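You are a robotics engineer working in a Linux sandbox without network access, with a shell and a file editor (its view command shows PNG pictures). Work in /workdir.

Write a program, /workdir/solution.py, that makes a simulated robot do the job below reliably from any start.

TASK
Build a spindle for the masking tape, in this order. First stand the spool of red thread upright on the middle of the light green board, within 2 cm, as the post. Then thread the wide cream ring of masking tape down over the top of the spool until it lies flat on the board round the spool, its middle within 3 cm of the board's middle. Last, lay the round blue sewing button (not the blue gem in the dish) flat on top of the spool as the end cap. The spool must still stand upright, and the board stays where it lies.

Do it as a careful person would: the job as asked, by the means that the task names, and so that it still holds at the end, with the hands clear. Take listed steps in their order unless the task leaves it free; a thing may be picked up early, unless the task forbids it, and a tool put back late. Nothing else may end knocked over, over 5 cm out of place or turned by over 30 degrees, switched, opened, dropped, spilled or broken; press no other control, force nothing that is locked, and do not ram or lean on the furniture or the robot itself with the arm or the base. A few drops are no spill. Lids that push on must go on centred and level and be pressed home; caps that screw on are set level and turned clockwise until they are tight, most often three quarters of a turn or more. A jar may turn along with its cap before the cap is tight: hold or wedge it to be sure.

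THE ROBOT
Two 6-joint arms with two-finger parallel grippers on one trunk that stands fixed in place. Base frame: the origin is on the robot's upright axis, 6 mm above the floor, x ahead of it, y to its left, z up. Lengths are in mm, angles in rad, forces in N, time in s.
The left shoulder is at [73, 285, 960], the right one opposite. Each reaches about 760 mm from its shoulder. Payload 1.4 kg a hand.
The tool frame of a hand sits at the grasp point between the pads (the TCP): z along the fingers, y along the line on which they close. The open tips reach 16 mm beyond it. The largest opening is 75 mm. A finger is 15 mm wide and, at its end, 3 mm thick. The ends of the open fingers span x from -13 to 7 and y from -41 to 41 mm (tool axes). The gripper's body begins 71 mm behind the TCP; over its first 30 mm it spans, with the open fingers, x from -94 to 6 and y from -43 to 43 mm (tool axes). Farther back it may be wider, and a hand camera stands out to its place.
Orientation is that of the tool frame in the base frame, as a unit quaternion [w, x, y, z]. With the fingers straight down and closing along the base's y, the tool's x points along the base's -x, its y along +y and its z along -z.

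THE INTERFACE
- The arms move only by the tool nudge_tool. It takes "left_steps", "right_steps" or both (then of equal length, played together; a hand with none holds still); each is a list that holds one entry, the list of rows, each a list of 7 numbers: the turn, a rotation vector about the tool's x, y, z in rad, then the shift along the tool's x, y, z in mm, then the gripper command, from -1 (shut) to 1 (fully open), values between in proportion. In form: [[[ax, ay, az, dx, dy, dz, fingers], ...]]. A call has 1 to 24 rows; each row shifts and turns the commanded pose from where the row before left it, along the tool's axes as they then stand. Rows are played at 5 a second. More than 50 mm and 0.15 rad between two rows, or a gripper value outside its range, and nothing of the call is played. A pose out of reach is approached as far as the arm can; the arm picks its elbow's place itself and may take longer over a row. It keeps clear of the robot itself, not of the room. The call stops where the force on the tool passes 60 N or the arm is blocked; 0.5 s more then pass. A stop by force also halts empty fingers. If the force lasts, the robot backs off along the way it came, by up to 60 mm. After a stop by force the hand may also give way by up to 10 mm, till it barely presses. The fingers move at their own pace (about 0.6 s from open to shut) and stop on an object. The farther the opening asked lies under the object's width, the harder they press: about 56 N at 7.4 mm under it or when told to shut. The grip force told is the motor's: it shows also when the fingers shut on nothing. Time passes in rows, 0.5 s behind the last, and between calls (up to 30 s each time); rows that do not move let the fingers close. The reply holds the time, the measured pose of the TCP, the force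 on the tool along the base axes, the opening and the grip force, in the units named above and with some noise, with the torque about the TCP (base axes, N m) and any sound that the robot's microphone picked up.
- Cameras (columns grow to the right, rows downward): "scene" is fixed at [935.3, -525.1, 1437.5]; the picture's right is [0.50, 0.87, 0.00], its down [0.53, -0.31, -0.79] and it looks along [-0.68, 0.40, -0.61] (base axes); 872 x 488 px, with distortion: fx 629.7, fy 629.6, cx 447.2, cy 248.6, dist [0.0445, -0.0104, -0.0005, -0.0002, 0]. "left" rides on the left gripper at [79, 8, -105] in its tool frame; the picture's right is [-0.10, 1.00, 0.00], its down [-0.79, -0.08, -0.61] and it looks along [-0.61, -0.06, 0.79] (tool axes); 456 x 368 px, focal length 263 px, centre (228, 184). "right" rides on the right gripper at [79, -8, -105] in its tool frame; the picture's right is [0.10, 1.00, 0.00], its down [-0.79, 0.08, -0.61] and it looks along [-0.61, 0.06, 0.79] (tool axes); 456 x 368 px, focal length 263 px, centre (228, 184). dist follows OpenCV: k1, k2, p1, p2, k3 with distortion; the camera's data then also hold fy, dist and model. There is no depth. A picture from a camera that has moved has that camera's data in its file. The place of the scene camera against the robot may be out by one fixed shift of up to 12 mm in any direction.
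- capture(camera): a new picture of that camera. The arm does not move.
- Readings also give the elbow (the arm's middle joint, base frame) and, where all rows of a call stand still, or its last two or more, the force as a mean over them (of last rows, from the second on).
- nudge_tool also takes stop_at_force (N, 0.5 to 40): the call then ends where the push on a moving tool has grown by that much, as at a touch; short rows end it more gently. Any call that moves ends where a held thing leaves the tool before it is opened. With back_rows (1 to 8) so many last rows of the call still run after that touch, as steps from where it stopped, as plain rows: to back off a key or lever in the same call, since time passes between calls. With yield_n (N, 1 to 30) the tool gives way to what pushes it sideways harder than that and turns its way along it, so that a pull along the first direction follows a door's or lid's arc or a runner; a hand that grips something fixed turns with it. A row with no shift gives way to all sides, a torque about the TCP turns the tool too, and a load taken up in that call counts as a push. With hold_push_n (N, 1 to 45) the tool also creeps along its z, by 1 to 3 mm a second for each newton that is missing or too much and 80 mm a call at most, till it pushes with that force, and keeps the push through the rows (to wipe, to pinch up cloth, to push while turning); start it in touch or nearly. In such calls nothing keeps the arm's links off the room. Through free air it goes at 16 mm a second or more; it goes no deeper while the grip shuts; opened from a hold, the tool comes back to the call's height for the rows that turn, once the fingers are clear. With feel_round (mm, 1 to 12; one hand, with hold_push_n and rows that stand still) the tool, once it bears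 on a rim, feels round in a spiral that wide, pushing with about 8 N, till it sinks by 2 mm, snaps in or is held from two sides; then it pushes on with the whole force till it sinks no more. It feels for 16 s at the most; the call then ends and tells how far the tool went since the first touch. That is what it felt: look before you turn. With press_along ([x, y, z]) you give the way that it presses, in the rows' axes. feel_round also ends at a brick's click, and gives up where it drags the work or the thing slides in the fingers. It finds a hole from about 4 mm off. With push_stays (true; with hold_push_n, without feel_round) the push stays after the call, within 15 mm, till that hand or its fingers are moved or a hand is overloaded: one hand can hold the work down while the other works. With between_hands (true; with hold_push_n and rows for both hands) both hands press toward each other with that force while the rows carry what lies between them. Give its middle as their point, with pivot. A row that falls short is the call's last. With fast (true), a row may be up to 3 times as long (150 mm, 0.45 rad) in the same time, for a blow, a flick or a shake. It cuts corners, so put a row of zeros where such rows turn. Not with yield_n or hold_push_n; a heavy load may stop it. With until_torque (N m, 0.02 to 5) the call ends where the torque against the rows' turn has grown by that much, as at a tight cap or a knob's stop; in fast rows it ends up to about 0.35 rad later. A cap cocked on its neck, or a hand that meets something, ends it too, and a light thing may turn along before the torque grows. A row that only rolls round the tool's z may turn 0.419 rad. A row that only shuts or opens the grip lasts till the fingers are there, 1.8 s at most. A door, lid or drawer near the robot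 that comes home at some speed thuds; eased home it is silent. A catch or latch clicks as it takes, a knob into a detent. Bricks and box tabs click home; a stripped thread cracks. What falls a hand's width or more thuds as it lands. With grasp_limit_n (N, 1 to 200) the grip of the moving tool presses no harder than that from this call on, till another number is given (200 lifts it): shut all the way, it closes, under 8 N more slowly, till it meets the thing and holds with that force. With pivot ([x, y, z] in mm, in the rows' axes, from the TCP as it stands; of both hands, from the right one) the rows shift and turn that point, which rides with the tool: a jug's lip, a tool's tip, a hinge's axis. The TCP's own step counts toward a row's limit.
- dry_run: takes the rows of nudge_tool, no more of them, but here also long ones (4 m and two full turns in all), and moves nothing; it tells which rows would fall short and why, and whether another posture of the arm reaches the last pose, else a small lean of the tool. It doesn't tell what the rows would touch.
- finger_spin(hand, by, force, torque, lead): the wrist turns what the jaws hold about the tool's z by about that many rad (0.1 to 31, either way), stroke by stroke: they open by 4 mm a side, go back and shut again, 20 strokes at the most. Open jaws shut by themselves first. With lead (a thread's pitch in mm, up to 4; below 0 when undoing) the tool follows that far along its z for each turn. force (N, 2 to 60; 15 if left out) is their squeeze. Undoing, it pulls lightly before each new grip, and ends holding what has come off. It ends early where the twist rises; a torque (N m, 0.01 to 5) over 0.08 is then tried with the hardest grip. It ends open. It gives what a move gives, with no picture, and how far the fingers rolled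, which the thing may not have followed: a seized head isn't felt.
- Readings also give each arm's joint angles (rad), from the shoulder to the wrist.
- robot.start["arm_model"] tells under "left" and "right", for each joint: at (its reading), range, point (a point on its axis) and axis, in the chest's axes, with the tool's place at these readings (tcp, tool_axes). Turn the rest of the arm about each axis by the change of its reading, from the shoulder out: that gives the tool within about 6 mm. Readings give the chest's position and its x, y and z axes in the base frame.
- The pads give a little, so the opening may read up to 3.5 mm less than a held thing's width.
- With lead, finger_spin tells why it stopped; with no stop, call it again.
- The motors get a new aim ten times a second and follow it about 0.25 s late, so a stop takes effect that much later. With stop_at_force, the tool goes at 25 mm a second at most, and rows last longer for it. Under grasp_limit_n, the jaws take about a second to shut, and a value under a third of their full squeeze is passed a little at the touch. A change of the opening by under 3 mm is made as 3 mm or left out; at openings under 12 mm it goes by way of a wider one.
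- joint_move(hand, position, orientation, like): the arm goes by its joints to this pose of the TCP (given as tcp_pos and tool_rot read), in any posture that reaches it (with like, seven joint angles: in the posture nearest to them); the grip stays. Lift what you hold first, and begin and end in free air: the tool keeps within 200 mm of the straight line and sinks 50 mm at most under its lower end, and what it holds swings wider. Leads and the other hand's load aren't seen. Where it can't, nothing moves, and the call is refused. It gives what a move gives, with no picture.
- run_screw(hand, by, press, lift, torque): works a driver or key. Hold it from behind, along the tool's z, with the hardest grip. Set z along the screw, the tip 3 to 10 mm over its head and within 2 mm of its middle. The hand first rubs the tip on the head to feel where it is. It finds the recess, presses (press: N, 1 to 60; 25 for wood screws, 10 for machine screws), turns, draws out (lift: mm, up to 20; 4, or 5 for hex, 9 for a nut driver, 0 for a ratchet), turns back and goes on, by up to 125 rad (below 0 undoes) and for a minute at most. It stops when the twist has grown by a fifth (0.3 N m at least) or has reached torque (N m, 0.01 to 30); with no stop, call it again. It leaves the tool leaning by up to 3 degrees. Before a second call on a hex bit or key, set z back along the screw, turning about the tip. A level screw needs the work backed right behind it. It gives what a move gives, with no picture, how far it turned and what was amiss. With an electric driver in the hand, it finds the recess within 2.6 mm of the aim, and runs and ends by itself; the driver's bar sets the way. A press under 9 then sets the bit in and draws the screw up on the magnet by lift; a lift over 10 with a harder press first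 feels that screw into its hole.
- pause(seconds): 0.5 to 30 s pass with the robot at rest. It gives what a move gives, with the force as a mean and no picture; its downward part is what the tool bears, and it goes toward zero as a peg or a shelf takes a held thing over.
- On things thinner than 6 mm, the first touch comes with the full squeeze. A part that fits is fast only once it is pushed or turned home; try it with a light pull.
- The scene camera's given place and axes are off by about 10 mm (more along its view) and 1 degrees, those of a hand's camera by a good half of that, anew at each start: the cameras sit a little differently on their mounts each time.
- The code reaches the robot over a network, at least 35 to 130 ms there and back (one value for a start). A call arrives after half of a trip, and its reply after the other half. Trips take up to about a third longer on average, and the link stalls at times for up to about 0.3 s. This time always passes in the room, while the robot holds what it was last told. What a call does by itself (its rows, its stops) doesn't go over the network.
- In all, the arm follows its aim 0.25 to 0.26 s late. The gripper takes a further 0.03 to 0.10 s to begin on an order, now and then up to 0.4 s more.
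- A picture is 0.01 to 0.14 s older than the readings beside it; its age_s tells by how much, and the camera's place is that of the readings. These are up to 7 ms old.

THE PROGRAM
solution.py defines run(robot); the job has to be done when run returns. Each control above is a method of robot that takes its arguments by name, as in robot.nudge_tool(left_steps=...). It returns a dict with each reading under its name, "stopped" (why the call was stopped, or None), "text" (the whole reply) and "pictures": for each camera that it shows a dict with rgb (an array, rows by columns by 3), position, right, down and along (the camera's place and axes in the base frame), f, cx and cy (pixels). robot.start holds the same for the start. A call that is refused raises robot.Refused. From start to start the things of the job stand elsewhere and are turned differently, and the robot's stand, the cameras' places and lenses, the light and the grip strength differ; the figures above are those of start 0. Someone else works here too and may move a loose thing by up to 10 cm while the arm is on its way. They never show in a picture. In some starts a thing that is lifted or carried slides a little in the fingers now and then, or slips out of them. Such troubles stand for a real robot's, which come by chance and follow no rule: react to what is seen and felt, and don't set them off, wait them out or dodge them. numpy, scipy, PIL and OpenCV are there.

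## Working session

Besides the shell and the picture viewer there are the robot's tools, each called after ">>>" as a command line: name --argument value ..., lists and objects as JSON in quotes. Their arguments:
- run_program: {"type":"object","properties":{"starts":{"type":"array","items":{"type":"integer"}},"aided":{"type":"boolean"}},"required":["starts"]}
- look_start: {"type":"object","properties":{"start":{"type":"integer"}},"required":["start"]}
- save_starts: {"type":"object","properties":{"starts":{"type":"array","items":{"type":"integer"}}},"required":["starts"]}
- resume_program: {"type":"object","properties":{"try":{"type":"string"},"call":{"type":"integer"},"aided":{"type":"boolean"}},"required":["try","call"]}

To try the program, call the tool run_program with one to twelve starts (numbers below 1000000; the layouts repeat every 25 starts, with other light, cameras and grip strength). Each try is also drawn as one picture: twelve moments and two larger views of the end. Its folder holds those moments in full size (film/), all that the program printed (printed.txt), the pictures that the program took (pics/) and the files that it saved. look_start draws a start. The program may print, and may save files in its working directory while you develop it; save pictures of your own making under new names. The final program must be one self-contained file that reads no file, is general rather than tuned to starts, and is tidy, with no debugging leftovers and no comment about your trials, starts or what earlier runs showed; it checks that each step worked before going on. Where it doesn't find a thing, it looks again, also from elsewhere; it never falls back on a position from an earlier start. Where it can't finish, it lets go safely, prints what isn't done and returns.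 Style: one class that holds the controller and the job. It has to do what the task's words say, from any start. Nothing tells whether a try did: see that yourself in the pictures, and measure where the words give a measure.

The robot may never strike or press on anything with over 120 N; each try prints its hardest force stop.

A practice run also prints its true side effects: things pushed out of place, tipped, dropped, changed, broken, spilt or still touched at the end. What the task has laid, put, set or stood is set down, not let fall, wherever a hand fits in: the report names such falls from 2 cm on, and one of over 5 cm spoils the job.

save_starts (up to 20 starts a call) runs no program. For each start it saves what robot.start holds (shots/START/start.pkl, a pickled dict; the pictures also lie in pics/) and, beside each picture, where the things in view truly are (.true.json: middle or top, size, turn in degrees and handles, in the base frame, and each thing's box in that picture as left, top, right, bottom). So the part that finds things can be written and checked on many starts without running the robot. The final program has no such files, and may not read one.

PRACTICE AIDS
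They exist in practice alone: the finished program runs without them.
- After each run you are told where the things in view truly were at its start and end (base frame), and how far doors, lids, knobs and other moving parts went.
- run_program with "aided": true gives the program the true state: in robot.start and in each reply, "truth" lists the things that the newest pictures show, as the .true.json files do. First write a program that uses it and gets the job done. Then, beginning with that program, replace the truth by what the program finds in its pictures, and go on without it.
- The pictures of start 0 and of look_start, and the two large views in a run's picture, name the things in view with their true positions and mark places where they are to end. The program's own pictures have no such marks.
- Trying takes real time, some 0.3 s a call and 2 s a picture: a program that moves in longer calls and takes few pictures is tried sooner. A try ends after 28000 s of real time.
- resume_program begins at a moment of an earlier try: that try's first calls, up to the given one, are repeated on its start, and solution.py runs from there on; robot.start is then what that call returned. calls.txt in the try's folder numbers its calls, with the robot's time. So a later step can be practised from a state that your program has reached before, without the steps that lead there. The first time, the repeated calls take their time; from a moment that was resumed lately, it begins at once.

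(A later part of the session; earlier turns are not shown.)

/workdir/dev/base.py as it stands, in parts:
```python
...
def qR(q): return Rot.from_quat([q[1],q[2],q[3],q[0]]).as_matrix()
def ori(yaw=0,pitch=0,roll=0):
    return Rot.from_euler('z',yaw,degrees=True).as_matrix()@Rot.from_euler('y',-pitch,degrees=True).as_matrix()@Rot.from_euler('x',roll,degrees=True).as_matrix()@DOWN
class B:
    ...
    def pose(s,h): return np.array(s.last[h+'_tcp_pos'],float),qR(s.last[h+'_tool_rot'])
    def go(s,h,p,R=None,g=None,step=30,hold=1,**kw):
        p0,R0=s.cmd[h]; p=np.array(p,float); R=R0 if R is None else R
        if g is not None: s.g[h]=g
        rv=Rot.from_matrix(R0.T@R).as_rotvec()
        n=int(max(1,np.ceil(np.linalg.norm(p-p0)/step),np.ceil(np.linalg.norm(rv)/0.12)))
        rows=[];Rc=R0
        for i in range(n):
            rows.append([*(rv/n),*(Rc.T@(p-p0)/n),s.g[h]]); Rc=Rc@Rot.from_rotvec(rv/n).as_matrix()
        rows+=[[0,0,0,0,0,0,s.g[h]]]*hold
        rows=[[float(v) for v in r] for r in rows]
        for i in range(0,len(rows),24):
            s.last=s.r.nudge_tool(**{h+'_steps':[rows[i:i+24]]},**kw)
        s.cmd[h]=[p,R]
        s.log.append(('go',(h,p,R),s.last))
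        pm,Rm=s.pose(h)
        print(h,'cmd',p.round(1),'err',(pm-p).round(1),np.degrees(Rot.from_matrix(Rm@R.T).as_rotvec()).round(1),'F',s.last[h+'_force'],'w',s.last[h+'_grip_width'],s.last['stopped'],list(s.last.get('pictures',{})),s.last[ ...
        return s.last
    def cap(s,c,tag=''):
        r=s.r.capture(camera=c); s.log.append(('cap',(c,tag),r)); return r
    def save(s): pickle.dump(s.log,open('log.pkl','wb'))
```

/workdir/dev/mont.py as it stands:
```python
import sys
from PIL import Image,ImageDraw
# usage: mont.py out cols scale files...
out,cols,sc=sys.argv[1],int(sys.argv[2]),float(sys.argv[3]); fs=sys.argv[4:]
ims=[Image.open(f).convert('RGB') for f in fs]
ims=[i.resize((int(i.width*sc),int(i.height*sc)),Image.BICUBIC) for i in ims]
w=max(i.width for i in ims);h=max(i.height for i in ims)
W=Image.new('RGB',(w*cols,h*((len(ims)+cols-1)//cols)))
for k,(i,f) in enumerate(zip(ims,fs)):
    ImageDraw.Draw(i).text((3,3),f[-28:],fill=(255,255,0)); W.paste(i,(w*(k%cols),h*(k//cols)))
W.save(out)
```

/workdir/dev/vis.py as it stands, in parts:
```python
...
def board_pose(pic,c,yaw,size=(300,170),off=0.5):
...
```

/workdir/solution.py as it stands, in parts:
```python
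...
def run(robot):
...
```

>>> run_program --starts '[1,4,6,9]' --aided true

```text
start 1: the program ran to its end; ended at 65 s after 81 calls; force stops 0; side effects: none; picture: runs/003_start1/film.png
truly, at the start (base frame, mm): thread spool middle [601.0, -379.0, 798.0], turned -166.0 degrees; small green backdrop board middle [491.0, -23.0, 779.0], turned -93.0 degrees; masking tape middle [435.0, -271.0, 789.0], turned -38.0 degrees; button middle [531.0, 270.0, 778.0], turned -13.0 degrees
truly, at the end (base frame, mm): thread spool middle [601.0, -379.0, 798.0], turned -166.0 degrees; small green backdrop board middle [491.0, -23.0, 779.0], turned -93.0 degrees; masking tape middle [435.0, -271.0, 789.0], turned -38.0 degrees; button middle [531.0, 270.0, 778.0], turned -13.0 degrees
truly, parts that move: kitchen scale tare button slides from 0 (shut) to 2 (open) mm: -0 at the start, -0 to -0 on the way, -0 at the end; rubber roll turns from 0 (shut) to 360 (open) degrees: 0 at the start, 0 to 0 on the way, 0 at the end
8] [ 0.5 -0.3  0.2] F [-9.1, -6.7, -4.1] w 75.1 None [] 32.3
right cmd [440.5 -55.4 929. ] err [ 2.5  2.9 -1.7] [ 2.8 -4.2  0.3] F [-8.3, -4.5, -4.6] w 75.1 None [] 33.3
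right cmd [474.2 -33.8 929. ] err [-21.9 -13.8   0.3] [ 1.3 -1.7  0.2] F [4.9, 2.6, 0.0] w 75.1 None [] 34.1
right cmd [474.2 -33.8 879. ] err [-39.3 -24.6   0.3] [-0.8  1.6  0. ] F [-12.1, -7.5, -2.5] w 75.1 None [] 35.3
right cmd [440.5 -55.4 879. ] err [-42.9 -27.2  -2. ] [-2.1  3.3 -0.2] F [5.5, 3.6, 0.5] w 75.1 None [] 36.6
right cmd [491. -23. 839.] err [-43.7 -28.4   1.4] [-1.3  2.   0.3] F [-7.9, -4.7, -0.1] w 75.1 None [] 38.0
right cmd [491. -23. 889.] err [-42.5 -27.2 -14. ] [-2.5  3.6  0.3] F [1.7, 0.7, -2.3] w 75.1 None [] 39.2
right cmd [457.4 -44.6 889. ] err [-42.1 -27.3  -7. ] [-2.2  3.3 -0.1] F [6.3, 4.2, 0.9] w 75.1 None [] 40.5
right cmd [440.5 -55.4 909. ] err [-41.4 -27.8  -3.9] [-2.3  3.2 -0.2] F [7.3, 5.3, 1.2] w 75.1 None [] 41.9
right cmd [440.5 -55.4 909. ] err [-42.2 -25.4   2.6] [-1.6  2.1  0.2] F [-5.1, -2.6, -1.5] w 75.1 None [] 43.3
right cmd [440.5 -55.4 909. ] err [-42.1 -28.1  -6.8] [-2.4  3.8 -0.6] F [-3.9, -2.1, -3.1] w 75.1 None [] 44.9
right cmd [440.5 -55.4 909. ] err [-41.7 -24.7  -2.9] [-1.7  3.2  0.5] F [1.4, 1.0, -0.2] w 75.1 None [] 47.3
right cmd [ 561.4 -373.2  950. ] err [-24.8  -9.5   3.2] [-2.9 -2.3  0.8] F [-9.5, 2.0, -5.3] w 75.1 None [] 50.6
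right cmd [ 601. -379.  910.] err [-48.8  -6.3   4. ] [-2.   2.6  1.1] F [-8.5, 1.6, -1.8] w 75.1 None [] 51.8
right cmd [ 601. -379.  880.] err [-52.3  -8.2  -1.3] [-1.9  3.1  0.9] F [3.5, -1.7, 1.7] w 75.1 None [] 52.8
right cmd [ 601. -379.  860.] err [-53.3  -8.3   4.9] [-2.   2.5  0.8] F [-5.9, 1.3, -0.2] w 75.1 None [] 53.8
right cmd [ 581.2 -376.1  930. ] err [-49.9  -7.6  -9.2] [-1.8  3.8  0.9] F [0.9, 0.0, -1.9] w 75.1 None [] 55.2
right cmd [ 395.1 -274.1  932. ] err [-50.4 -11.9   2.5] [-2.1  3.6  1.1] F [4.4, -0.9, 1.4] w 75.1 None [] 57.7
right cmd [ 435. -271.  892.] err [-53.8 -11.3   4.1] [-1.9  2.8  1.1] F [-4.4, -1.5, -0.1] w 75.1 None [] 58.9
right cmd [ 435. -271.  862.] err [-50.7 -11.8   6.8] [-2.   2.1  1.1] F [-0.1, -1.2, 1.2] w 75.1 None [] 59.9
right cmd [ 435. -271.  842.] err [-52.8 -13.1   7.5] [-2.   2.2  1. ] F [-0.3, -0.6, 1.5] w 75.1 None [] 60.9
right cmd [ 415.1 -272.5  912. ] err [-52.2 -11.3  -0.5] [-2.   3.6  1.1] F [1.0, 0.0, -2.2] w 75.1 None [] 62.3
right cmd [ 250. -450.  975.] err [-45.  -10.2  15.5] [-1.5  3.3  0.9] F [-0.4, -0.2, -1.4] w 75.1 None [] 64.9

start 4: the program ran to its end; ended at 69 s after 81 calls; force stops 0; side effects: none; picture: runs/003_start4/film.png
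truly, at the start (base frame, mm): thread spool middle [705.0, -81.0, 792.0], turned 138.0 degrees; small green backdrop board middle [450.0, 51.0, 773.0], turned 125.0 degrees; masking tape middle [529.0, -316.0, 783.0], turned 89.0 degrees; button middle [384.0, 384.0, 773.0], turned 158.0 degrees; spoon middle [658.0, 70.0, 780.0], turned -76.0 degrees; soaking bowl middle [705.0, 246.0, 800.0], turned -84.0 degrees
truly, at the end (base frame, mm): thread spool middle [705.0, -81.0, 792.0], turned 138.0 degrees; small green backdrop board middle [450.0, 51.0, 773.0], turned 125.0 degrees; masking tape middle [581.0, -338.0, 783.0], turned 89.0 degrees; button middle [384.0, 384.0, 773.0], turned 158.0 degrees
truly, parts that move: kitchen scale tare button slides from 0 (shut) to 2 (open) mm: -0 at the start, -0 to -0 on the way, -0 at the end; rubber roll turns from 0 (shut) to 360 (open) degrees: 0 at the start, 0 to 0 on the way, 0 at the end; phone power key slides from 0 (shut) to 0 (open) mm: -0 at the start, -0 to -0 on the way, -0 at the end
] err [ 1.1 -0.1  3.3] [ 0.6 -0.2 -0.3] F [-5.3, -5.2, -3.1] w 75.1 None [] 34.7
right cmd [405.4  10.9 923. ] err [-2.3 -5.9  0.6] [ 3.6 -4.  -0.2] F [-8.2, -7.5, -4.2] w 75.1 None [] 35.5
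right cmd [435.1  37.6 923. ] err [ 2.2 -2.2  4.9] [ 4.4 -5.5  0.2] F [-3.8, -5.1, -3.1] w 75.1 None [] 36.8
right cmd [435.1  37.6 873. ] err [-7.6 -9.8  4.6] [ 2.4 -2.9  0.1] F [-0.9, -1.0, -0.1] w 75.1 None [] 38.0
right cmd [405.4  10.9 873. ] err [-20.9 -17.1  -4. ] [ 0.1  0.4 -0.4] F [0.9, 0.2, -0.9] w 75.1 None [] 39.3
right cmd [450.  51. 833.] err [-15.4 -17.7   4.7] [ 0.2 -0.8  0.1] F [-3.0, -2.8, 0.7] w 75.1 None [] 40.7
right cmd [450.  51. 883.] err [ -8.5 -11.2  -5.7] [ 1.6 -2.1 -0.2] F [-1.9, -2.2, -1.6] w 75.1 None [] 42.0
right cmd [420.3  24.2 883. ] err [-11.6 -12.2  -7.4] [ 1.4 -1.3 -0.2] F [-4.1, -3.3, -2.8] w 75.1 None [] 43.2
right cmd [405.4  10.9 903. ] err [-18.7 -16.3  -2. ] [-0.2  0.3 -0.3] F [3.8, 4.1, 1.7] w 75.1 None [] 44.6
right cmd [405.4  10.9 903. ] err [-19.4 -16.9   1.9] [ 0.2 -0.6 -0. ] F [-9.1, -7.0, -1.9] w 75.1 None [] 46.1
right cmd [405.4  10.9 903. ] err [-19.5 -18.7  -7.5] [-0.5  0.8 -0.7] F [5.4, 4.5, 0.9] w 75.1 None [] 47.7
right cmd [405.4  10.9 903. ] err [-20.9 -17.2  -6.6] [-0.4  0.6  0.3] F [5.9, 4.5, -0.7] w 75.1 None [] 50.1
right cmd [667.1 -93.9 944. ] err [-18.7 -18.    7.1] [ 0.2 -0.8 -0.4] F [-6.8, -1.2, -1.4] w 75.1 None [] 53.2
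right cmd [705. -81. 904.] err [-19.2 -18.3  10.6] [ 0.1 -0.8 -0.3] F [-1.0, -1.5, 0.8] w 75.1 None [] 54.4
right cmd [705. -81. 874.] err [-18.8 -18.1   5.8] [ 0.2 -0.6 -0.3] F [1.6, 0.2, 1.1] w 75.1 None [] 55.5
right cmd [705. -81. 854.] err [-17.5 -18.2   7.9] [ 0.3 -0.9 -0.3] F [-6.9, -2.3, 0.1] w 75.1 None [] 56.5
right cmd [686.1 -87.4 924. ] err [-19.6 -18.  -11.1] [-0.2  0.5 -0.2] F [-2.8, -1.0, -3.2] w 75.1 None [] 58.0
right cmd [ 489.  -314.6  926. ] err [-17.5 -16.3  -4.6] [ 0.3 -0.  -0.2] F [6.4, 0.0, 0.0] w 75.1 None [] 61.0
right cmd [ 529. -316.  886.] err [-18.9 -15.4   4.4] [ 0.2 -0.8 -0.1] F [-14.2, 1.7, -2.9] w 75.1 None [] 62.2
right cmd [ 529. -316.  856.] err [-17.4 -16.4   4.7] [ 0.2 -0.7 -0.1] F [0.8, -0.1, 2.0] w 75.1 None [] 63.3
right cmd [ 529. -316.  836.] err [-16.7 -17.    6. ] [ 0.2 -0.9 -0.1] F [2.2, -1.1, 1.3] w 75.1 None [] 64.3
right cmd [ 509.  -315.3  906. ] err [-20.7 -16.4  -7.8] [ 0.4  0.7 -0.2] F [0.7, 0.4, -2.2] w 75.1 None [] 65.7
right cmd [ 250. -450.  975.] err [-17.3 -18.5  -2.1] [-0.2  0.1  0.1] F [3.5, -2.1, 1.5] w 75.1 None [] 68.6

start 6: the program ran to its end; ended at 68 s after 81 calls; force stops 0; side effects: none; picture: runs/003_start6/film.png
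truly, at the start (base frame, mm): thread spool middle [722.0, -231.0, 804.0], turned 46.0 degrees; small green backdrop board middle [597.0, 115.0, 785.0], turned -105.0 degrees; masking tape middle [601.0, -281.0, 795.0], turned -166.0 degrees; button middle [618.0, 353.0, 785.0], turned -150.0 degrees
truly, at the end (base frame, mm): thread spool middle [722.0, -231.0, 804.0], turned 46.0 degrees; small green backdrop board middle [597.0, 115.0, 785.0], turned -105.0 degrees; masking tape middle [601.0, -281.0, 795.0], turned -166.0 degrees; button middle [618.0, 353.0, 785.0], turned -150.0 degrees; spoon middle [796.0, 58.0, 792.0], turned -84.0 degrees; water bead pouch middle [883.0, -134.0, 789.0]; orange tape liner middle [867.0, -248.0, 793.0], its own corners [[814.0, -225.0, 793.0], [816.0, -276.0, 793.0], [921.0, -272.0, 793.0], [918.0, -220.0, 793.0]], 100% lying open; clear phone case middle [881.0, -247.0, 788.0], turned -87.0 degrees; phone middle [881.0, -247.0, 788.0], turned -87.0 degrees; bead bowl middle [931.0, 54.0, 811.0], turned -92.0 degrees
truly, parts that move: kitchen scale tare button slides from 0 (shut) to 2 (open) mm: -0 at the start, -0 to -0 on the way, -0 at the end
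[-0.8  2.  -2.8] F [5.4, 3.4, 4.3] w 75.0 None [] 38.0
right cmd [581.2 102.8 935. ] err [-16.7 -39.2  -5.4] [-1.2  2.7 -2.6] F [14.5, 10.0, 9.1] w 75.0 None [] 39.4
right cmd [581.2 102.8 885. ] err [-15.4 -38.   26.9] [-0.2  1.1 -2.8] F [7.8, 4.7, 4.9] w 75.0 None [] 40.5
right cmd [549.5  78.3 885. ] err [-16.6 -36.9  15.7] [-0.5  1.2 -2.8] F [-0.1, 0.1, -2.1] w 75.0 None [] 41.9
right cmd [597. 115. 845.] err [-18.9 -41.   15.2] [-1.9  3.3 -2.8] F [13.2, 8.7, 5.2] w 75.0 None [] 43.5
right cmd [597. 115. 895.] err [-16.3 -41.3  -1.5] [-2.2  3.8 -2.8] F [10.3, 6.7, 2.2] w 75.0 None [] 44.8
right cmd [565.3  90.5 895. ] err [-15.5 -37.1  15.9] [-0.   0.7 -2.7] F [-3.9, -2.9, -7.3] w 75.0 None [] 46.2
right cmd [549.5  78.3 915. ] err [ -1.6 -25.7  -1.1] [-7.2 10.5 -2.5] F [4.5, 2.4, 1.9] w 75.0 None [] 47.1
right cmd [549.5  78.3 915. ] err [ -1.6 -26.5  -5. ] [-5.4 -5.8 -7.9] F [-2.0, -1.7, -5.3] w 75.0 None [] 48.5
right cmd [549.5  78.3 915. ] err [ -0.5 -26.9  10. ] [ -0.9  -5.5 -16. ] F [1.3, -0.4, 2.0] w 75.0 None [] 50.0
right cmd [549.5  78.3 915. ] err [ -3.6 -27.5   4.6] [-2.1 -4.6  6.9] F [-0.6, -2.0, -2.2] w 75.0 None [] 51.8
right cmd [ 682.2 -235.1  956. ] err [-120.1  254.1  -34.5] [-4.1  1.1 12.4] F [8.0, 5.9, 4.5] w 75.0 None [] 53.0
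right cmd [ 722. -231.  916.] err [-123.6  262.1  -37.4] [-4.3  2.  12.5] F [13.0, 10.4, 5.6] w 75.0 None [] 54.4
right cmd [ 722. -231.  886.] err [-123.5  258.3  -39.5] [-4.8  2.1 12.6] F [12.3, 9.3, 2.1] w 75.0 None [] 55.5
right cmd [ 722. -231.  866.] err [-123.7  256.5  -37.7] [-4.9  2.3 12.5] F [14.8, 10.8, 5.0] w 75.0 None [] 56.7
right cmd [ 702.1 -233.1  936. ] err [-110.7  254.4 -107.4] [-5.7  4.  12.6] F [8.0, 6.3, -1.3] w 75.0 None [] 57.9
right cmd [ 561.  -282.4  938. ] err [ -7.4 284.5 -85.3] [ -1.  -18.9  16. ] F [10.9, 9.1, 4.2] w 75.0 None [] 59.1
right cmd [ 601. -281.  898.] err [-38.4 285.  -52.1] [ -1.5 -15.   15.7] F [0.3, 1.0, 0.3] w 75.0 None [] 60.0
right cmd [ 601. -281.  868.] err [-33.8 286.7 -10. ] [ -0.4 -18.8  15.4] F [0.9, 1.6, 1.8] w 75.0 None [] 61.0
right cmd [ 601. -281.  848.] err [-34.  286.    6.7] [  0.  -20.4  15.5] F [4.9, 4.6, 4.1] w 75.0 None [] 62.1
right cmd [ 581.  -281.7  918. ] err [-53.2 277.1 -26.5] [ -2.6 -14.1  16.2] F [9.0, 6.3, 3.6] w 75.0 None [] 63.6
right cmd [ 250. -450.  975.] err [ 281.2  315.  -166.8] [ 0.6 -3.2 33. ] F [1.4, 1.0, 0.9] w 75.0 stopped in row 14 (right hand): the arm was blocked; the commanded pose is now the measured one [] 67.7

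start 9: the program ran to its end; ended at 68 s after 81 calls; force stops 0; side effects: none; picture: runs/003_start9/film.png
truly, at the start (base frame, mm): thread spool middle [653.0, -268.0, 803.0], turned 5.0 degrees; small green backdrop board middle [567.0, 23.0, 784.0], turned -107.0 degrees; masking tape middle [517.0, -294.0, 794.0], turned -69.0 degrees; button middle [674.0, 244.0, 783.0], turned 136.0 degrees
truly, at the end (base frame, mm): thread spool middle [653.0, -268.0, 803.0], turned 5.0 degrees; small green backdrop board middle [567.0, 23.0, 784.0], turned -107.0 degrees; masking tape middle [517.0, -294.0, 794.0], turned -69.0 degrees; button middle [674.0, 244.0, 783.0], turned 136.0 degrees
truly, parts that move: kitchen scale tare button slides from 0 (shut) to 2 (open) mm: -0 at the start, -0 to -0 on the way, -0 at the end; rubber roll turns from 0 (shut) to 360 (open) degrees: 0 at the start, 0 to 0 on the way, 0 at the end
1.4] [ 1.7 -2.6 -2.5] F [-6.4, -2.9, -4.6] w 75.0 None [] 35.1
right cmd [516.4  -9.2 934. ] err [-18.  -36.4   6.3] [ 0.2 -0.1 -2.5] F [-7.7, -5.2, -2.6] w 75.0 None [] 36.3
right cmd [550.1  12.3 934. ] err [-17.8 -37.9   4.9] [-0.   0.1 -2.6] F [-3.0, -2.8, -1.5] w 75.0 None [] 37.5
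right cmd [550.1  12.3 884. ] err [-17.3 -36.4  10.9] [ 0.5 -0.5 -2.5] F [-1.7, -2.5, 1.8] w 75.0 None [] 38.8
right cmd [516.4  -9.2 884. ] err [-18.8 -35.7  -4.7] [-0.2  0.7 -2.5] F [-4.5, -2.8, -2.3] w 75.0 None [] 40.1
right cmd [567.  23. 844.] err [-17.5 -37.5   2.9] [ 0.1  0.2 -2.5] F [-5.6, -5.1, 0.1] w 75.0 None [] 41.5
right cmd [567.  23. 894.] err [-17.7 -38.   -6.4] [-0.4  1.  -2.6] F [10.9, 5.2, 0.7] w 75.0 None [] 42.7
right cmd [533.3   1.5 894. ] err [-17.9 -36.6  -4.2] [-0.2  0.7 -2.5] F [8.7, 4.9, -0.3] w 75.0 None [] 44.0
right cmd [516.4  -9.2 914. ] err [-15.1 -32.1   3.5] [ 0.4  0.1 -2.5] F [5.6, 4.7, 1.9] w 75.0 None [] 45.2
right cmd [516.4  -9.2 914. ] err [-17.6 -35.5   3.2] [-0.2 -0.1 -3. ] F [6.6, 3.6, 0.5] w 75.0 None [] 46.6
right cmd [516.4  -9.2 914. ] err [-17.3 -35.    0.2] [ 0.3  0.6 -3. ] F [6.5, 2.3, -0.2] w 75.0 None [] 48.2
right cmd [516.4  -9.2 914. ] err [-16.3 -33.4   6.1] [ 0.6 -0.3 -2.2] F [-4.1, -3.0, 0.1] w 75.0 None [] 50.7
right cmd [ 613.1 -270.2  955. ] err [-30.8 -39.9   5. ] [-0.2 -0.3 -2.8] F [-6.9, 0.2, -0.7] w 75.0 None [] 53.5
right cmd [ 653. -268.  915.] err [-30.6 -40.5   4.8] [-0.1  0.3 -2.4] F [-2.3, -1.0, 1.1] w 75.0 None [] 54.8
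right cmd [ 653. -268.  885.] err [-30.7 -41.2  -2.4] [ 0.1  0.7 -2.6] F [9.6, -0.8, -0.6] w 75.0 None [] 55.9
right cmd [ 653. -268.  865.] err [-28.8 -40.5   6. ] [ 0.1 -0.1 -2.5] F [-5.6, -0.1, -0.6] w 75.0 None [] 56.9
right cmd [ 633.  -269.1  935. ] err [-30.  -39.8 -10. ] [ 0.2  1.4 -2.5] F [0.5, 0.0, -1.0] w 75.0 None [] 58.3
right cmd [ 477.  -294.5  937. ] err [-29.5 -30.7  -1.9] [ 0.3  0.9 -2.5] F [6.7, 0.9, 0.9] w 75.0 None [] 60.4
right cmd [ 517. -294.  897.] err [-30.9 -32.6   5.1] [ 0.2 -0.2 -2.4] F [-7.8, 1.4, -0.7] w 75.0 None [] 61.6
right cmd [ 517. -294.  867.] err [-30.1 -32.9   6.1] [ 0.2 -0.2 -2.4] F [0.9, -0.1, 1.5] w 75.0 None [] 62.6
right cmd [ 517. -294.  847.] err [-28.8 -32.8   8.1] [ 0.2 -0.3 -2.5] F [1.3, 0.3, 1.4] w 75.0 None [] 63.6
right cmd [ 497.  -294.3  917. ] err [-31.4 -32.   -3.6] [ 0.2  1.1 -2.5] F [9.7, -0.6, 0.9] w 75.0 None [] 65.2
right cmd [ 250. -450.  975.] err [-35.7 -23.5   1.5] [ 0.   0.7 -2.6] F [1.7, -2.7, 1.1] w 75.0 None [] 68.0
```

```bash
cd /workdir; cat > dev/an2.py <<'E'
import sys,pickle; sys.path.insert(0,'dev')
import numpy as np
np.set_printoptions(suppress=True,precision=2,linewidth=200)
for d in sys.argv[1:]:
  L=pickle.load(open(d+'/log.pkl','rb')); print(d)
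  for k,a,r in L:
    if k=='go':
        ex=[l for l in r['text'].split('\n') if not l.startswith(('left_','right_','t:','chest','truth')) and 'allow a turn' not in l]
        if ex: print(a[0],a[1].round(),r[a[0]+'_joint angles'],[e[-110:] for e in ex])
E
python3 dev/an2.py runs/003_start1 runs/003_start6 | cut -c1-260; grep '^left' runs/003_start1/printed.txt | cut -c1-110
```

```text
runs/003_start1
left [443.  13. 929.] [0.648, 0.925, 0.0, 0.674, 1.525, 1.574, 0.005] ['s far as the arm can: row 1 (row 1: joint 4 at its end (1 is at the shoulder); short by 21.0 mm and 0.017 rad)']
right [441. -55. 929.] [0.572, 0.93, 0.0, 0.67, 1.452, 1.569, -0.003] [' as far as the arm can: row 2 (row 2: joint 4 at its end (1 is at the shoulder); short by 16.0 mm and 0.0 rad)']
right [474. -34. 929.] [0.571, 0.956, 0.0, 0.611, 1.45, 1.569, -0.002] ['s far as the arm can: row 1 (row 1: joint 4 at its end (1 is at the shoulder); short by 11.0 mm and 0.017 rad)']
right [ 561. -373.  950.] [-0.155, 0.955, 0.0, 0.513, 1.449, 1.609, -0.033] ['far as the arm can: row 12 (row 12: joint 4 at its end (1 is at the shoulder); short by 20.0 mm and 0.017 rad)']
runs/003_start6
left [502. 148. 935.] [0.377, 0.89, 0.0, 0.672, 1.529, 1.573, 0.098] ['s far as the arm can: row 8 (row 8: joint 4 at its end (1 is at the shoulder); short by 10.0 mm and 0.017 rad)']
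right [518.  54. 935.] [0.623, 1.107, 0.0, 0.274, 1.325, 1.564, 0.019] ["s the arm can: row 19 (row 19: the arm can't take that pose from this posture; short by 11.0 mm and 0.017 rad)"]
right [581. 103. 885.] [0.623, 1.326, 0.0, 0.065, 1.07, 1.571, 0.017] ['s far as the arm can: row 2 (row 2: joint 3 at its end (1 is at the shoulder); short by 24.0 mm and 0.017 rad)']
right [550.  78. 915.] [0.625, 1.306, 0.0, 0.065, 1.173, 1.573, 0.014] ['s far as the arm can: row 1 (row 1: joint 3 at its end (1 is at the shoulder); short by 12.0 mm and 0.087 rad)']
right [550.  78. 915.] [0.623, 1.255, 0.0, 0.18, 1.122, 1.566, 0.014] ["r as the arm can: row 1 (row 1: the arm can't take that pose from this posture; short by 0.0 mm and 0.087 rad)"]
right [550.  78. 915.] [0.628, 1.232, 0.0, 0.175, 1.131, 1.536, -0.201] ["r as the arm can: row 4 (row 4: the arm can't take that pose from this posture; short by 2.0 mm and 0.087 rad)"]
right [550.  78. 915.] [0.674, 1.272, 0.0, 0.113, 1.168, 1.81, 0.243] ["r as the arm can: row 5 (row 5: the arm can't take that pose from this posture; short by 2.0 mm and 0.052 rad)"]
right [ 682. -235.  956.] [0.613, 1.292, 0.0, 0.061, 1.21, 1.789, 0.204] ['s far as the arm can: row 2 (row 2: joint 3 at its end (1 is at the shoulder); short by 19.0 mm and 0.017 rad)']
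right [ 702. -233.  936.] [0.59, 1.478, 0.0, 0.065, 1.019, 1.785, 0.169] [' as far as the arm can: row 2 (row 2: joint 3 at its end (1 is at the shoulder); short by 25.0 mm and 0.0 rad)']
right [ 561. -282.  938.] [0.586, 1.405, 0.0, 0.065, 1.243, 1.759, 0.222] ['s far as the arm can: row 2 (row 2: joint 3 at its end (1 is at the shoulder); short by 12.0 mm and 0.035 rad)']
right [ 601. -281.  898.] [0.581, 1.361, 0.0, 0.188, 1.143, 1.759, 0.22] [" as the arm can: row 1 (row 1: the arm can't take that pose from this posture; short by 19.0 mm and 0.035 rad)"]
right [ 601. -281.  868.] [0.579, 1.363, 0.0, 0.145, 1.15, 1.759, 0.22] [" as the arm can: row 1 (row 1: the arm can't take that pose from this posture; short by 25.0 mm and 0.035 rad)"]
right [ 601. -281.  848.] [0.578, 1.386, 0.0, 0.112, 1.166, 1.756, 0.22] [" as the arm can: row 1 (row 1: the arm can't take that pose from this posture; short by 18.0 mm and 0.035 rad)"]
right [ 250. -450.  975.] [0.3, 1.482, 0.0, 0.063, 1.543, 1.562, 0.393] ['stops so far: 1', 'stopped in row 14 (right hand): the arm was blocked; the commanded pose is now the measured one']
left cmd [411.  37. 929.] err [-1.9 -0.6  1.6] [-0.4 -0.8  0. ] F [-7.7, 5.5, -3.4] w 75.1 None [] 3.3
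left cmd [443.  13. 929.] err [-33.9  23.3   1.7] [1.4 1.6 0. ] F [-7.1, 4.5, -2.0] w 75.1 None [] 4.1
left cmd [475. -11. 929.] err [-34.7  24.7  -0.6] [1.7 2.2 0.2] F [-5.2, 4.6, -2.0] w 75.1 None [] 5.3
left cmd [475. -11. 879.] err [-35.4  24.9   3.4] [1.3 1.5 0.1] F [-6.5, 3.5, 0.2] w 75.1 None [] 6.5
left cmd [443.  13. 879.] err [-36.9  26.6  -6.2] [2.  2.7 0.1] F [5.8, -4.8, 1.1] w 75.1 None [] 7.7
left cmd [491. -23. 839.] err [-37.5  25.6  -0.9] [1.4 1.9 0.1] F [-7.1, 5.6, 0.6] w 75.1 None [] 9.3
left cmd [491. -23. 889.] err [-36.8  26.9 -12.3] [2.1 2.8 0.2] F [-0.6, 0.1, -1.0] w 75.1 None [] 10.5
left cmd [459.   1. 889.] err [-33.7  24.2  -1. ] [1.4 1.8 0. ] F [-7.7, 6.3, -1.8] w 75.1 None [] 11.7
left cmd [443.  13. 909.] err [-34.1  25.4  -6.5] [2.3 3.  0.2] F [5.5, -6.0, 0.2] w 75.1 None [] 13.1
left cmd [443.  13. 909.] err [-32.3  25.1   2.3] [ 0.8  2.3 -0.4] F [-6.4, 5.1, -1.2] w 75.1 None [] 14.5
left cmd [443.  13. 909.] err [-34.6  25.4  -7.8] [ 2.5  3.2 -0.4] F [6.0, -4.5, 0.5] w 75.1 None [] 16.1
left cmd [443.  13. 909.] err [-32.1  25.8  -4.7] [2.2 2.4 0.5] F [6.0, -3.4, 0.9] w 75.1 None [] 18.5
left cmd [491.1 272.5 910. ] err [-30.9  24.9   8.2] [ 1.3  1.3 -0.3] F [-4.2, 0.2, -1.2] w 75.1 None [] 21.1
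left cmd [531. 270. 870.] err [-32.4  26.2   8.2] [ 1.3  1.2 -0.4] F [-7.5, 0.0, -0.7] w 75.1 None [] 22.3
left cmd [531. 270. 840.] err [-34.3  26.7  10.4] [ 1.3  1.6 -0.3] F [0.2, 0.2, 0.9] w 75.1 None [] 23.3
left cmd [531. 270. 820.] err [-34.2  26.6  11.8] [ 1.3  1.2 -0.3] F [1.3, -0.6, 1.3] w 75.1 None [] 24.3
left cmd [511.  271.3 890. ] err [-36.1  25.   -2.2] [ 1.4  2.9 -0.3] F [-0.3, 0.3, -2.0] w 75.1 None [] 25.7
left cmd [250. 450. 975.] err [-29.3  24.1  16.6] [1.4 2.2 0. ] F [2.5, 0.2, -1.0] w 75.1 None [] 28.7
```

```bash
cd /workdir; ls runs/003_start4/pics/*.png | tr '\n' ' ' | sed 's#runs/003_start4/pics/##g'; python3 - <<'E'
import glob,subprocess
fs=[]
for s,idx in((4,[14,15,29,32,34,36]),(9,[14,15,29,32,34,36]),):
    f=[x for x in sorted(glob.glob(f'runs/003_start{s}/pics/*.png')) if '000_' not in x]
    fs+=[f[i] for i in idx]
subprocess.run(['python3','dev/mont.py','/tmp/a.png','4','1']+fs)
E
```

```text
000_left.png 000_right.png 000_scene.png 003_left.png 006_left.png 008_left.png 010_left.png 012_left.png 015_left.png 017_left.png 019_left.png 021_left.png 024_left.png 026_left.png 028_left.png 031_left.png 033_left.png 035_left.png 037_left.png 039_left.png 043_right.png 045_right.png 048_right.png 050_right.png 052_right.png 054_right.png 057_right.png 059_right.png 061_right.png 063_right.png 066_right.png 068_right.png 071_right.png 073_right.png 075_right.png 077_right.png 079_right.png 082_right.png 084_right.png 086_right.png 088_right.png 090_right.png 
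```

View /tmp/a.png

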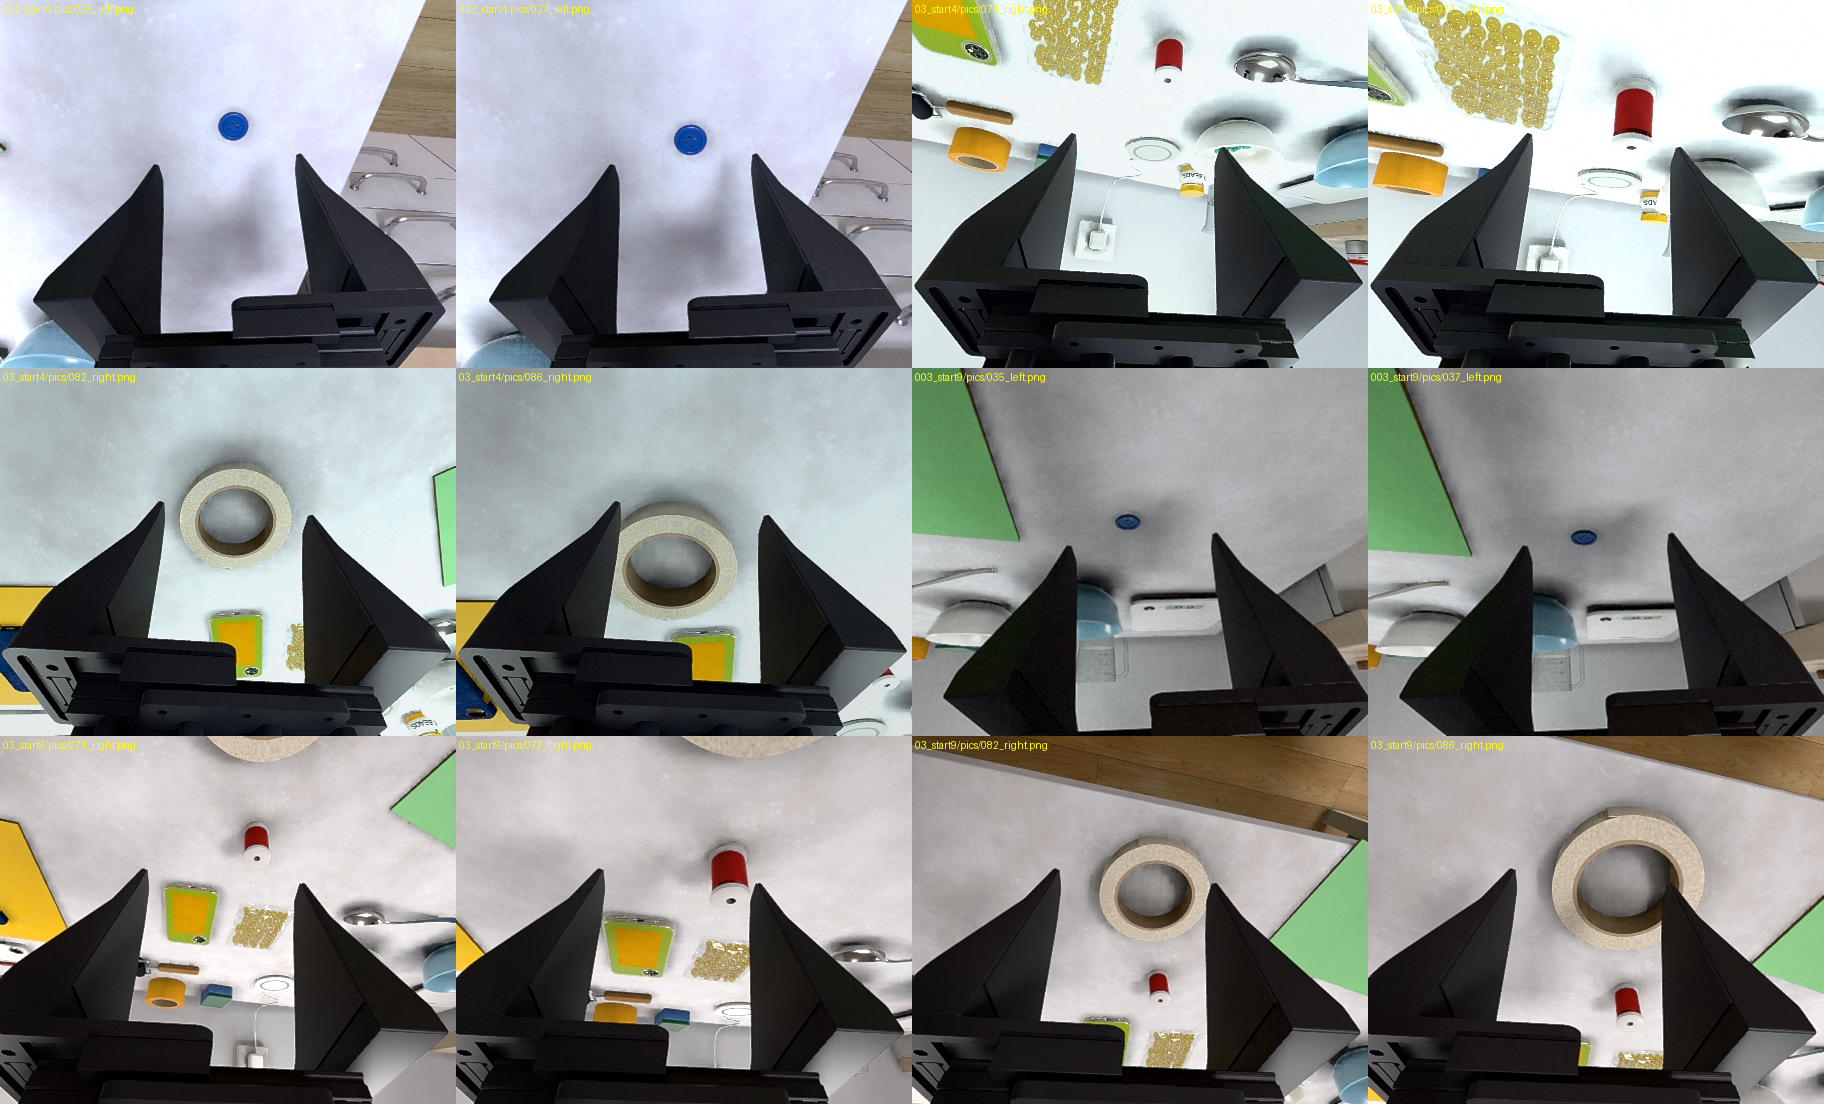

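```bash
cd /workdir; cat > dev/an1.py <<'E'
import sys,pickle; sys.path.insert(0,'dev')
from vis import *; from kin import *; from base import qR
np.set_printoptions(suppress=True,precision=2,linewidth=200)
out=[]
for d in sys.argv[1:]:
  L=pickle.load(open(d+'/log.pkl','rb')); print(d)
  st=L[0][2]; T={t['name']:t for t in st['truth']}; b=T['small green backdrop board']
  c=np.array(b['centre'])+[0,0,2]
  last=st;n=0
  for k,a,r in L:
    if k=='go': last=r
    if k=='cap' and a[0]!='scene':
        h=a[0]; pic=r['pictures'][h]
        try: p,R,x,cnt,sd,fr=board_pose(pic,c,b['yaw'])
        except Exception as e: continue
        if cnt.min()<25 or fr<0.9: continue
        tp=np.array(last[h+'_tcp_pos']);tR=qR(last[h+'_tool_rot'])
        dR=Rot.from_rotvec(x[:3]).as_matrix()
        tcp_true=p+dR@(tp-pic['position']); n+=1
        if n%3==0: print(h[0],tp.round(),'pitch',round(np.degrees(np.arccos(-tR[2,2]))),'rot(tool)',np.degrees(tR.T@x[:3]).round(1),'dtcp',(tcp_true-tp).round(1))
E
python3 dev/an1.py runs/003_start{1,4,6,9}
```

```text
runs/003_start1
l [440.  14. 928.] pitch 8 rot(tool) [0.1 1.4 2. ] dtcp [  7.2   1.4 -13.4]
l [454.   4. 877.] pitch 8 rot(tool) [0.1 1.5 2. ] dtcp [  7.4   2.  -14.5]
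l [411.  38. 911.] pitch 9 rot(tool) [0.1 1.2 1.8] dtcp [  9.9   5.1 -13. ]
r [406. -78. 932.] pitch 1 rot(tool) [-0.3  3.6  1.3] dtcp [ 0.1 -4.2  1. ]
r [435. -58. 879.] pitch 2 rot(tool) [-0.4  3.7  1.8] dtcp [-2.  -7.4 -0. ]
r [399. -83. 905.] pitch 11 rot(tool) [-0.2  4.   1.1] dtcp [-1.4 -4.8 -2.6]
r [399. -80. 906.] pitch 4 rot(tool) [0.9 3.2 1. ] dtcp [ 1.1 -1.5  0.5]
runs/003_start4
l [400.  85. 868.] pitch 1 rot(tool) [-1.5  2.7 -3.4] dtcp [-1.8  7.7  1.8]
r [377. -16. 926.] pitch 1 rot(tool) [-0.   4.3 -3.2] dtcp [ 15.  -10.4   0.2]
r [428.  28. 878.] pitch 7 rot(tool) [-0.4  4.7 -2.9] dtcp [  5.3 -15.   -3.7]
r [442.  40. 877.] pitch 11 rot(tool) [-0.3  4.8 -3. ] dtcp [  3.1 -16.7  -5.5]
r [386.  -6. 905.] pitch 10 rot(tool) [-0.3  4.3 -2.7] dtcp [11.5 -9.9 -0.9]
runs/003_start6
l [541. 113. 894.] pitch 13 rot(tool) [-0.4 -2.1  1.7] dtcp [ 6.2  1.9 -0. ]
l [524. 122. 898.] pitch 10 rot(tool) [-0.6 -2.2  1.6] dtcp [4.3 2.3 0.3]
l [502. 125. 915.] pitch 7 rot(tool) [ 0.4 -2.7  2.3] dtcp [-0.8 -3.3  1.9]
r [533.  41. 901.] pitch 29 rot(tool) [ 0.7 -0.4  3.6] dtcp [-2.   3.1  2.3]
r [563.   4. 846.] pitch 28 rot(tool) [ 0.3 -0.5  3.6] dtcp [-2.4  6.2  2.2]
r [528.  -5. 892.] pitch 24 rot(tool) [ 0.3 -0.4  3.8] dtcp [-1.5  4.4  1.7]
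runs/003_start9
l [506.  35. 944.] pitch 20 rot(tool) [-0.3  1.7 -0.7] dtcp [ -6.    3.7 -10.2]
l [526.  26. 857.] pitch 18 rot(tool) [-0.3  1.8 -0.7] dtcp [-5.9  4.5 -9.6]
l [472.  52. 919.] pitch 23 rot(tool) [-0.5  1.8 -0.8] dtcp [ -4.2   5.1 -10.7]
l [472.  53. 924.] pitch 9 rot(tool) [ 0.2  1.7 -1.2] dtcp [-4.5  8.5 -8. ]
r [498. -45. 879.] pitch 11 rot(tool) [-0.5  3.1 -3.1] dtcp [ 3.5  1.5 -8.4]
r [500. -43. 920.] pitch 14 rot(tool) [ 0.7  3.3 -3.6] dtcp [ 1.5 -2.2 -9.8]
numpy/_core/_methods.py:222: RuntimeWarning: Degrees of freedom <= 0 for slice
  ret = _var(a, axis=axis, dtype=dtype, out=out, ddof=ddof,
numpy/_core/_methods.py:180: RuntimeWarning: invalid value encountered in divide
  arrmean = um.true_divide(arrmean, div, out=arrmean,
numpy/_core/_methods.py:214: RuntimeWarning: invalid value encountered in scalar divide
  ret = ret.dtype.type(ret / rcount)
/workdir/dev/vis.py:46: RuntimeWarning: Mean of empty slice.
  return p0+x[3:],Rot.from_rotvec(x[:3]).as_matrix()@R0,x,cnt,e[inl].std(),inl.mean()
numpy/_core/_methods.py:144: RuntimeWarning: invalid value encountered in scalar divide
  ret = ret.dtype.type(ret / rcount)
```

```bash
cd /workdir; python3 - <<'E'
from PIL import Image
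import numpy as np
fs=['runs/003_start4/pics/035_left.png','runs/003_start4/pics/077_right.png','runs/003_start9/pics/035_left.png','runs/003_start9/pics/077_right.png','runs/002_start0/pics/047_right.png']
W=Image.new('RGB',(320*5,640))
for k,f in enumerate(fs):
    im=Image.open(f).convert('RGB'); a=np.array(im).astype(float).max(2)
    for j,(x0,x1) in enumerate(((135,175),(280,325))):
        sub=a[130:200,x0:x1]<55
        ys,xs=np.nonzero(sub); y=ys.min(); x=int(xs[ys==y].mean())+x0; y+=130
        print(f,x,y)
        W.paste(im.crop((x-20,y-8,x+20,y+32)).resize((320,320),Image.NEAREST),(320*k,320*j))
W.save('/tmp/a.png')
E
```

```text
runs/003_start4/pics/035_left.png 155 165
runs/003_start4/pics/035_left.png 299 155
runs/003_start4/pics/077_right.png 160 134
runs/003_start4/pics/077_right.png 311 148
runs/003_start9/pics/035_left.png 156 178
runs/003_start9/pics/035_left.png 303 165
runs/003_start9/pics/077_right.png 143 133
runs/003_start9/pics/077_right.png 302 148
runs/002_start0/pics/047_right.png 152 145
runs/002_start0/pics/047_right.png 293 157
```

View /tmp/a.png

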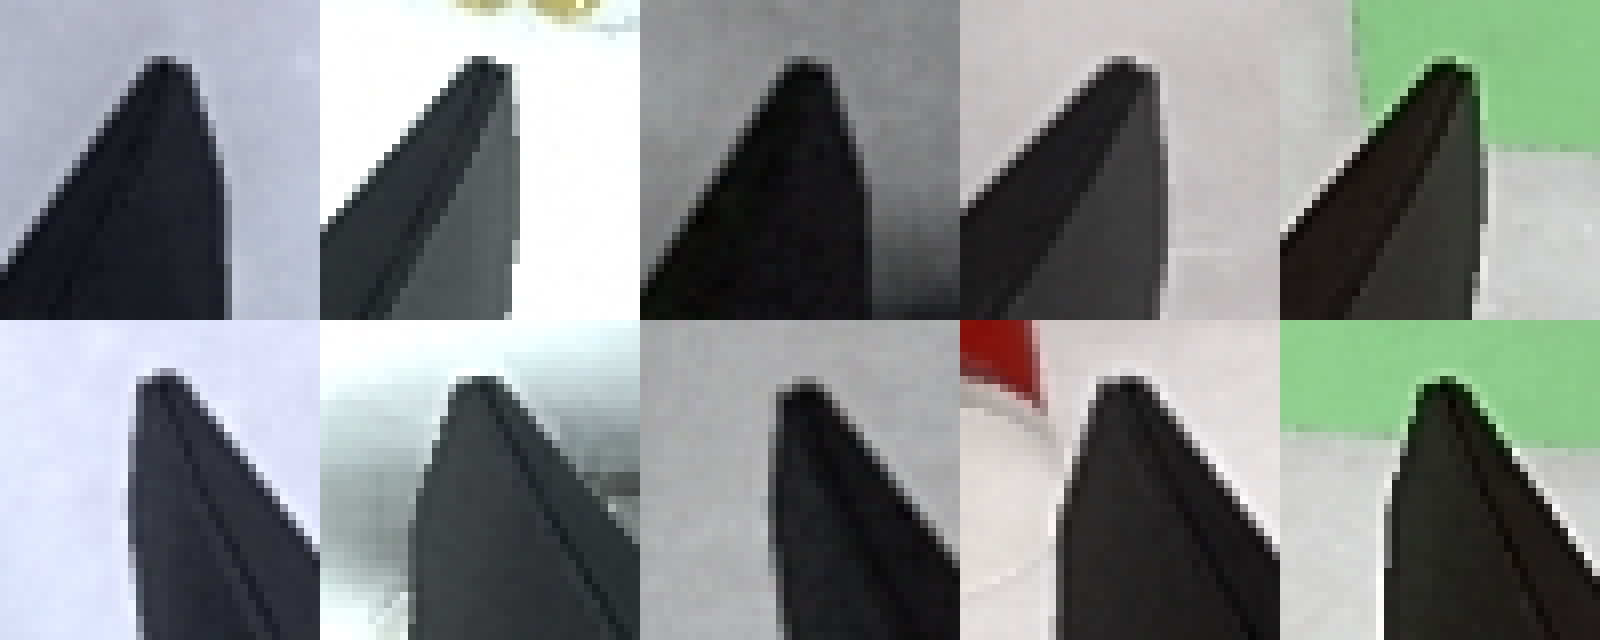

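```bash
cd /workdir; cat >> dev/base.py <<'E'
AX={'left':np.array([60,300.]),'right':np.array([60,-300.])}
def head(h,p): d=np.array(p[:2])-AX[h]; return np.degrees(np.arctan2(d[1],d[0]))
def jm(s,h,p,R):
    q=Rot.from_matrix(R).as_quat()
    s.last=s.r.joint_move(hand=h,position=[float(v) for v in p],orientation=[float(v) for v in(q[3],*q[:3])])
    s.cmd[h]=[np.array(p,float),R]; s.log.append(('go',(h,np.array(p,float),R),s.last))
    print('JM',h,p,(s.pose(h)[0]-p).round(1),s.last['t'])
B.jm=jm
E
sed -i "s/^        print(h,'cmd'/        if VERB: print(h,'cmd'/; s/^DOWN=/VERB=False\nDOWN=/" dev/base.py
cat dev/base.py > solution.py; cat >> solution.py <<'E'
def run(robot):
    b=B(robot)
    b.jm('left',[380,60,900],ori(0,0))
    b.jm('right',[370,-70,900],ori(90,42)); b.cap('right'); b.cap('scene')
    b.go('right',[400,-70,920],ori(90,42),0.0); b.cap('right')
    b.go('right',[340,-90,990],ori(90,50),1.0); b.cap('right')
    b.go('left',[380,60,900],ori(-90,0)); b.cap('right')
    b.go('left',[380,60,900],ori(-90,0),-1); b.cap('right'); b.cap('left')
    b.go('right',[370,-70,900],ori(90,42)); b.cap('right')
    b.jm('right',[250,-450,960],ori(-30,0))
    for p,th in(([400,250,860],3),([620,250,860],33)):
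        p=np.array(p,float); R=ori(head('left',p),th)
        b.jm('left',p+[0,0,30],R)
        b.jm('left',p+[0,0,20],R)
        b.go('left',p,R)
        for ax,st,n in((2,3,7),(0,1.5,6),(1,1.5,6)):
            for sg in(1,-1,1):
                for i in range(n):
                    p=p.copy(); p[ax]+=sg*st; b.go('left',p,R,hold=0)
        b.last=robot.pause(seconds=2); b.log.append(('go',('left',p,R),b.last))
    print(robot.dry_run(left_steps=[[[0,0,0,0,0,10,1]]])['text'])
    print(robot.dry_run(left_steps=[[[0,0,0,-300,0,10,1]]])['text'])
    b.save()
E
```

```text
(no output)
```

>>> run_program --starts '[0]' --aided true

```text
start 0: the program ran to its end; ended at 117 s after 140 calls; force stops 0; side effects: none; picture: runs/004_start0/film.png
truly, at the start (base frame, mm): thread spool middle [489.0, -284.0, 795.0], turned -103.0 degrees; small green backdrop board middle [415.0, -32.0, 776.0], turned 91.0 degrees; masking tape middle [388.0, -383.0, 786.0], turned -162.0 degrees; button middle [399.0, 258.0, 776.0], turned -50.0 degrees; spoon middle [635.0, -27.0, 783.0], turned -86.0 degrees
truly, at the end (base frame, mm): thread spool middle [489.0, -284.0, 795.0], turned -103.0 degrees; small green backdrop board middle [415.0, -32.0, 776.0], turned 91.0 degrees; masking tape middle [388.0, -383.0, 786.0], turned -162.0 degrees; button middle [399.0, 258.0, 776.0], turned -50.0 degrees; kitchen scale tare button middle [763.0, 240.0, 793.0], slid to -0.0 (shut 0.0, open 2.0); soaking bowl middle [712.0, 138.0, 804.0], turned -94.0 degrees; kitchen scale middle [852.0, 289.0, 783.0], turned -94.0 degrees; spoon middle [635.0, -27.0, 783.0], turned -86.0 degrees; bead bowl middle [770.0, -36.0, 802.0], turned -94.0 degrees
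truly, parts that move: kitchen scale tare button slides from 0 (shut) to 2 (open) mm: -0 at the start, -0 to -0 on the way, -0 at the end
JM left [380, 60, 900] [-1.5  1.6  0.5] 1.0
JM right [370, -70, 900] [ 2.1 -1.   3. ] 2.6
JM right [250, -450, 960] [-0.3  1.8 -4.5] 14.3
JM left [400. 250. 890.] [ 1.7  1.1 -2.5] 15.5
JM left [400. 250. 880.] [1.5 1.2 1.1] 16.3
JM left [620. 250. 890.] [-1.3 -1.9  5.2] 66.8
JM left [620. 250. 880.] [ 1.3 -2.   8.2] 67.6
every row is in reach
left hand would fall short: row 1 (row 1: the arm can't take that pose from this posture; short by 263.0 mm and 0.0 rad; no clear posture reaches the last pose from here)
```

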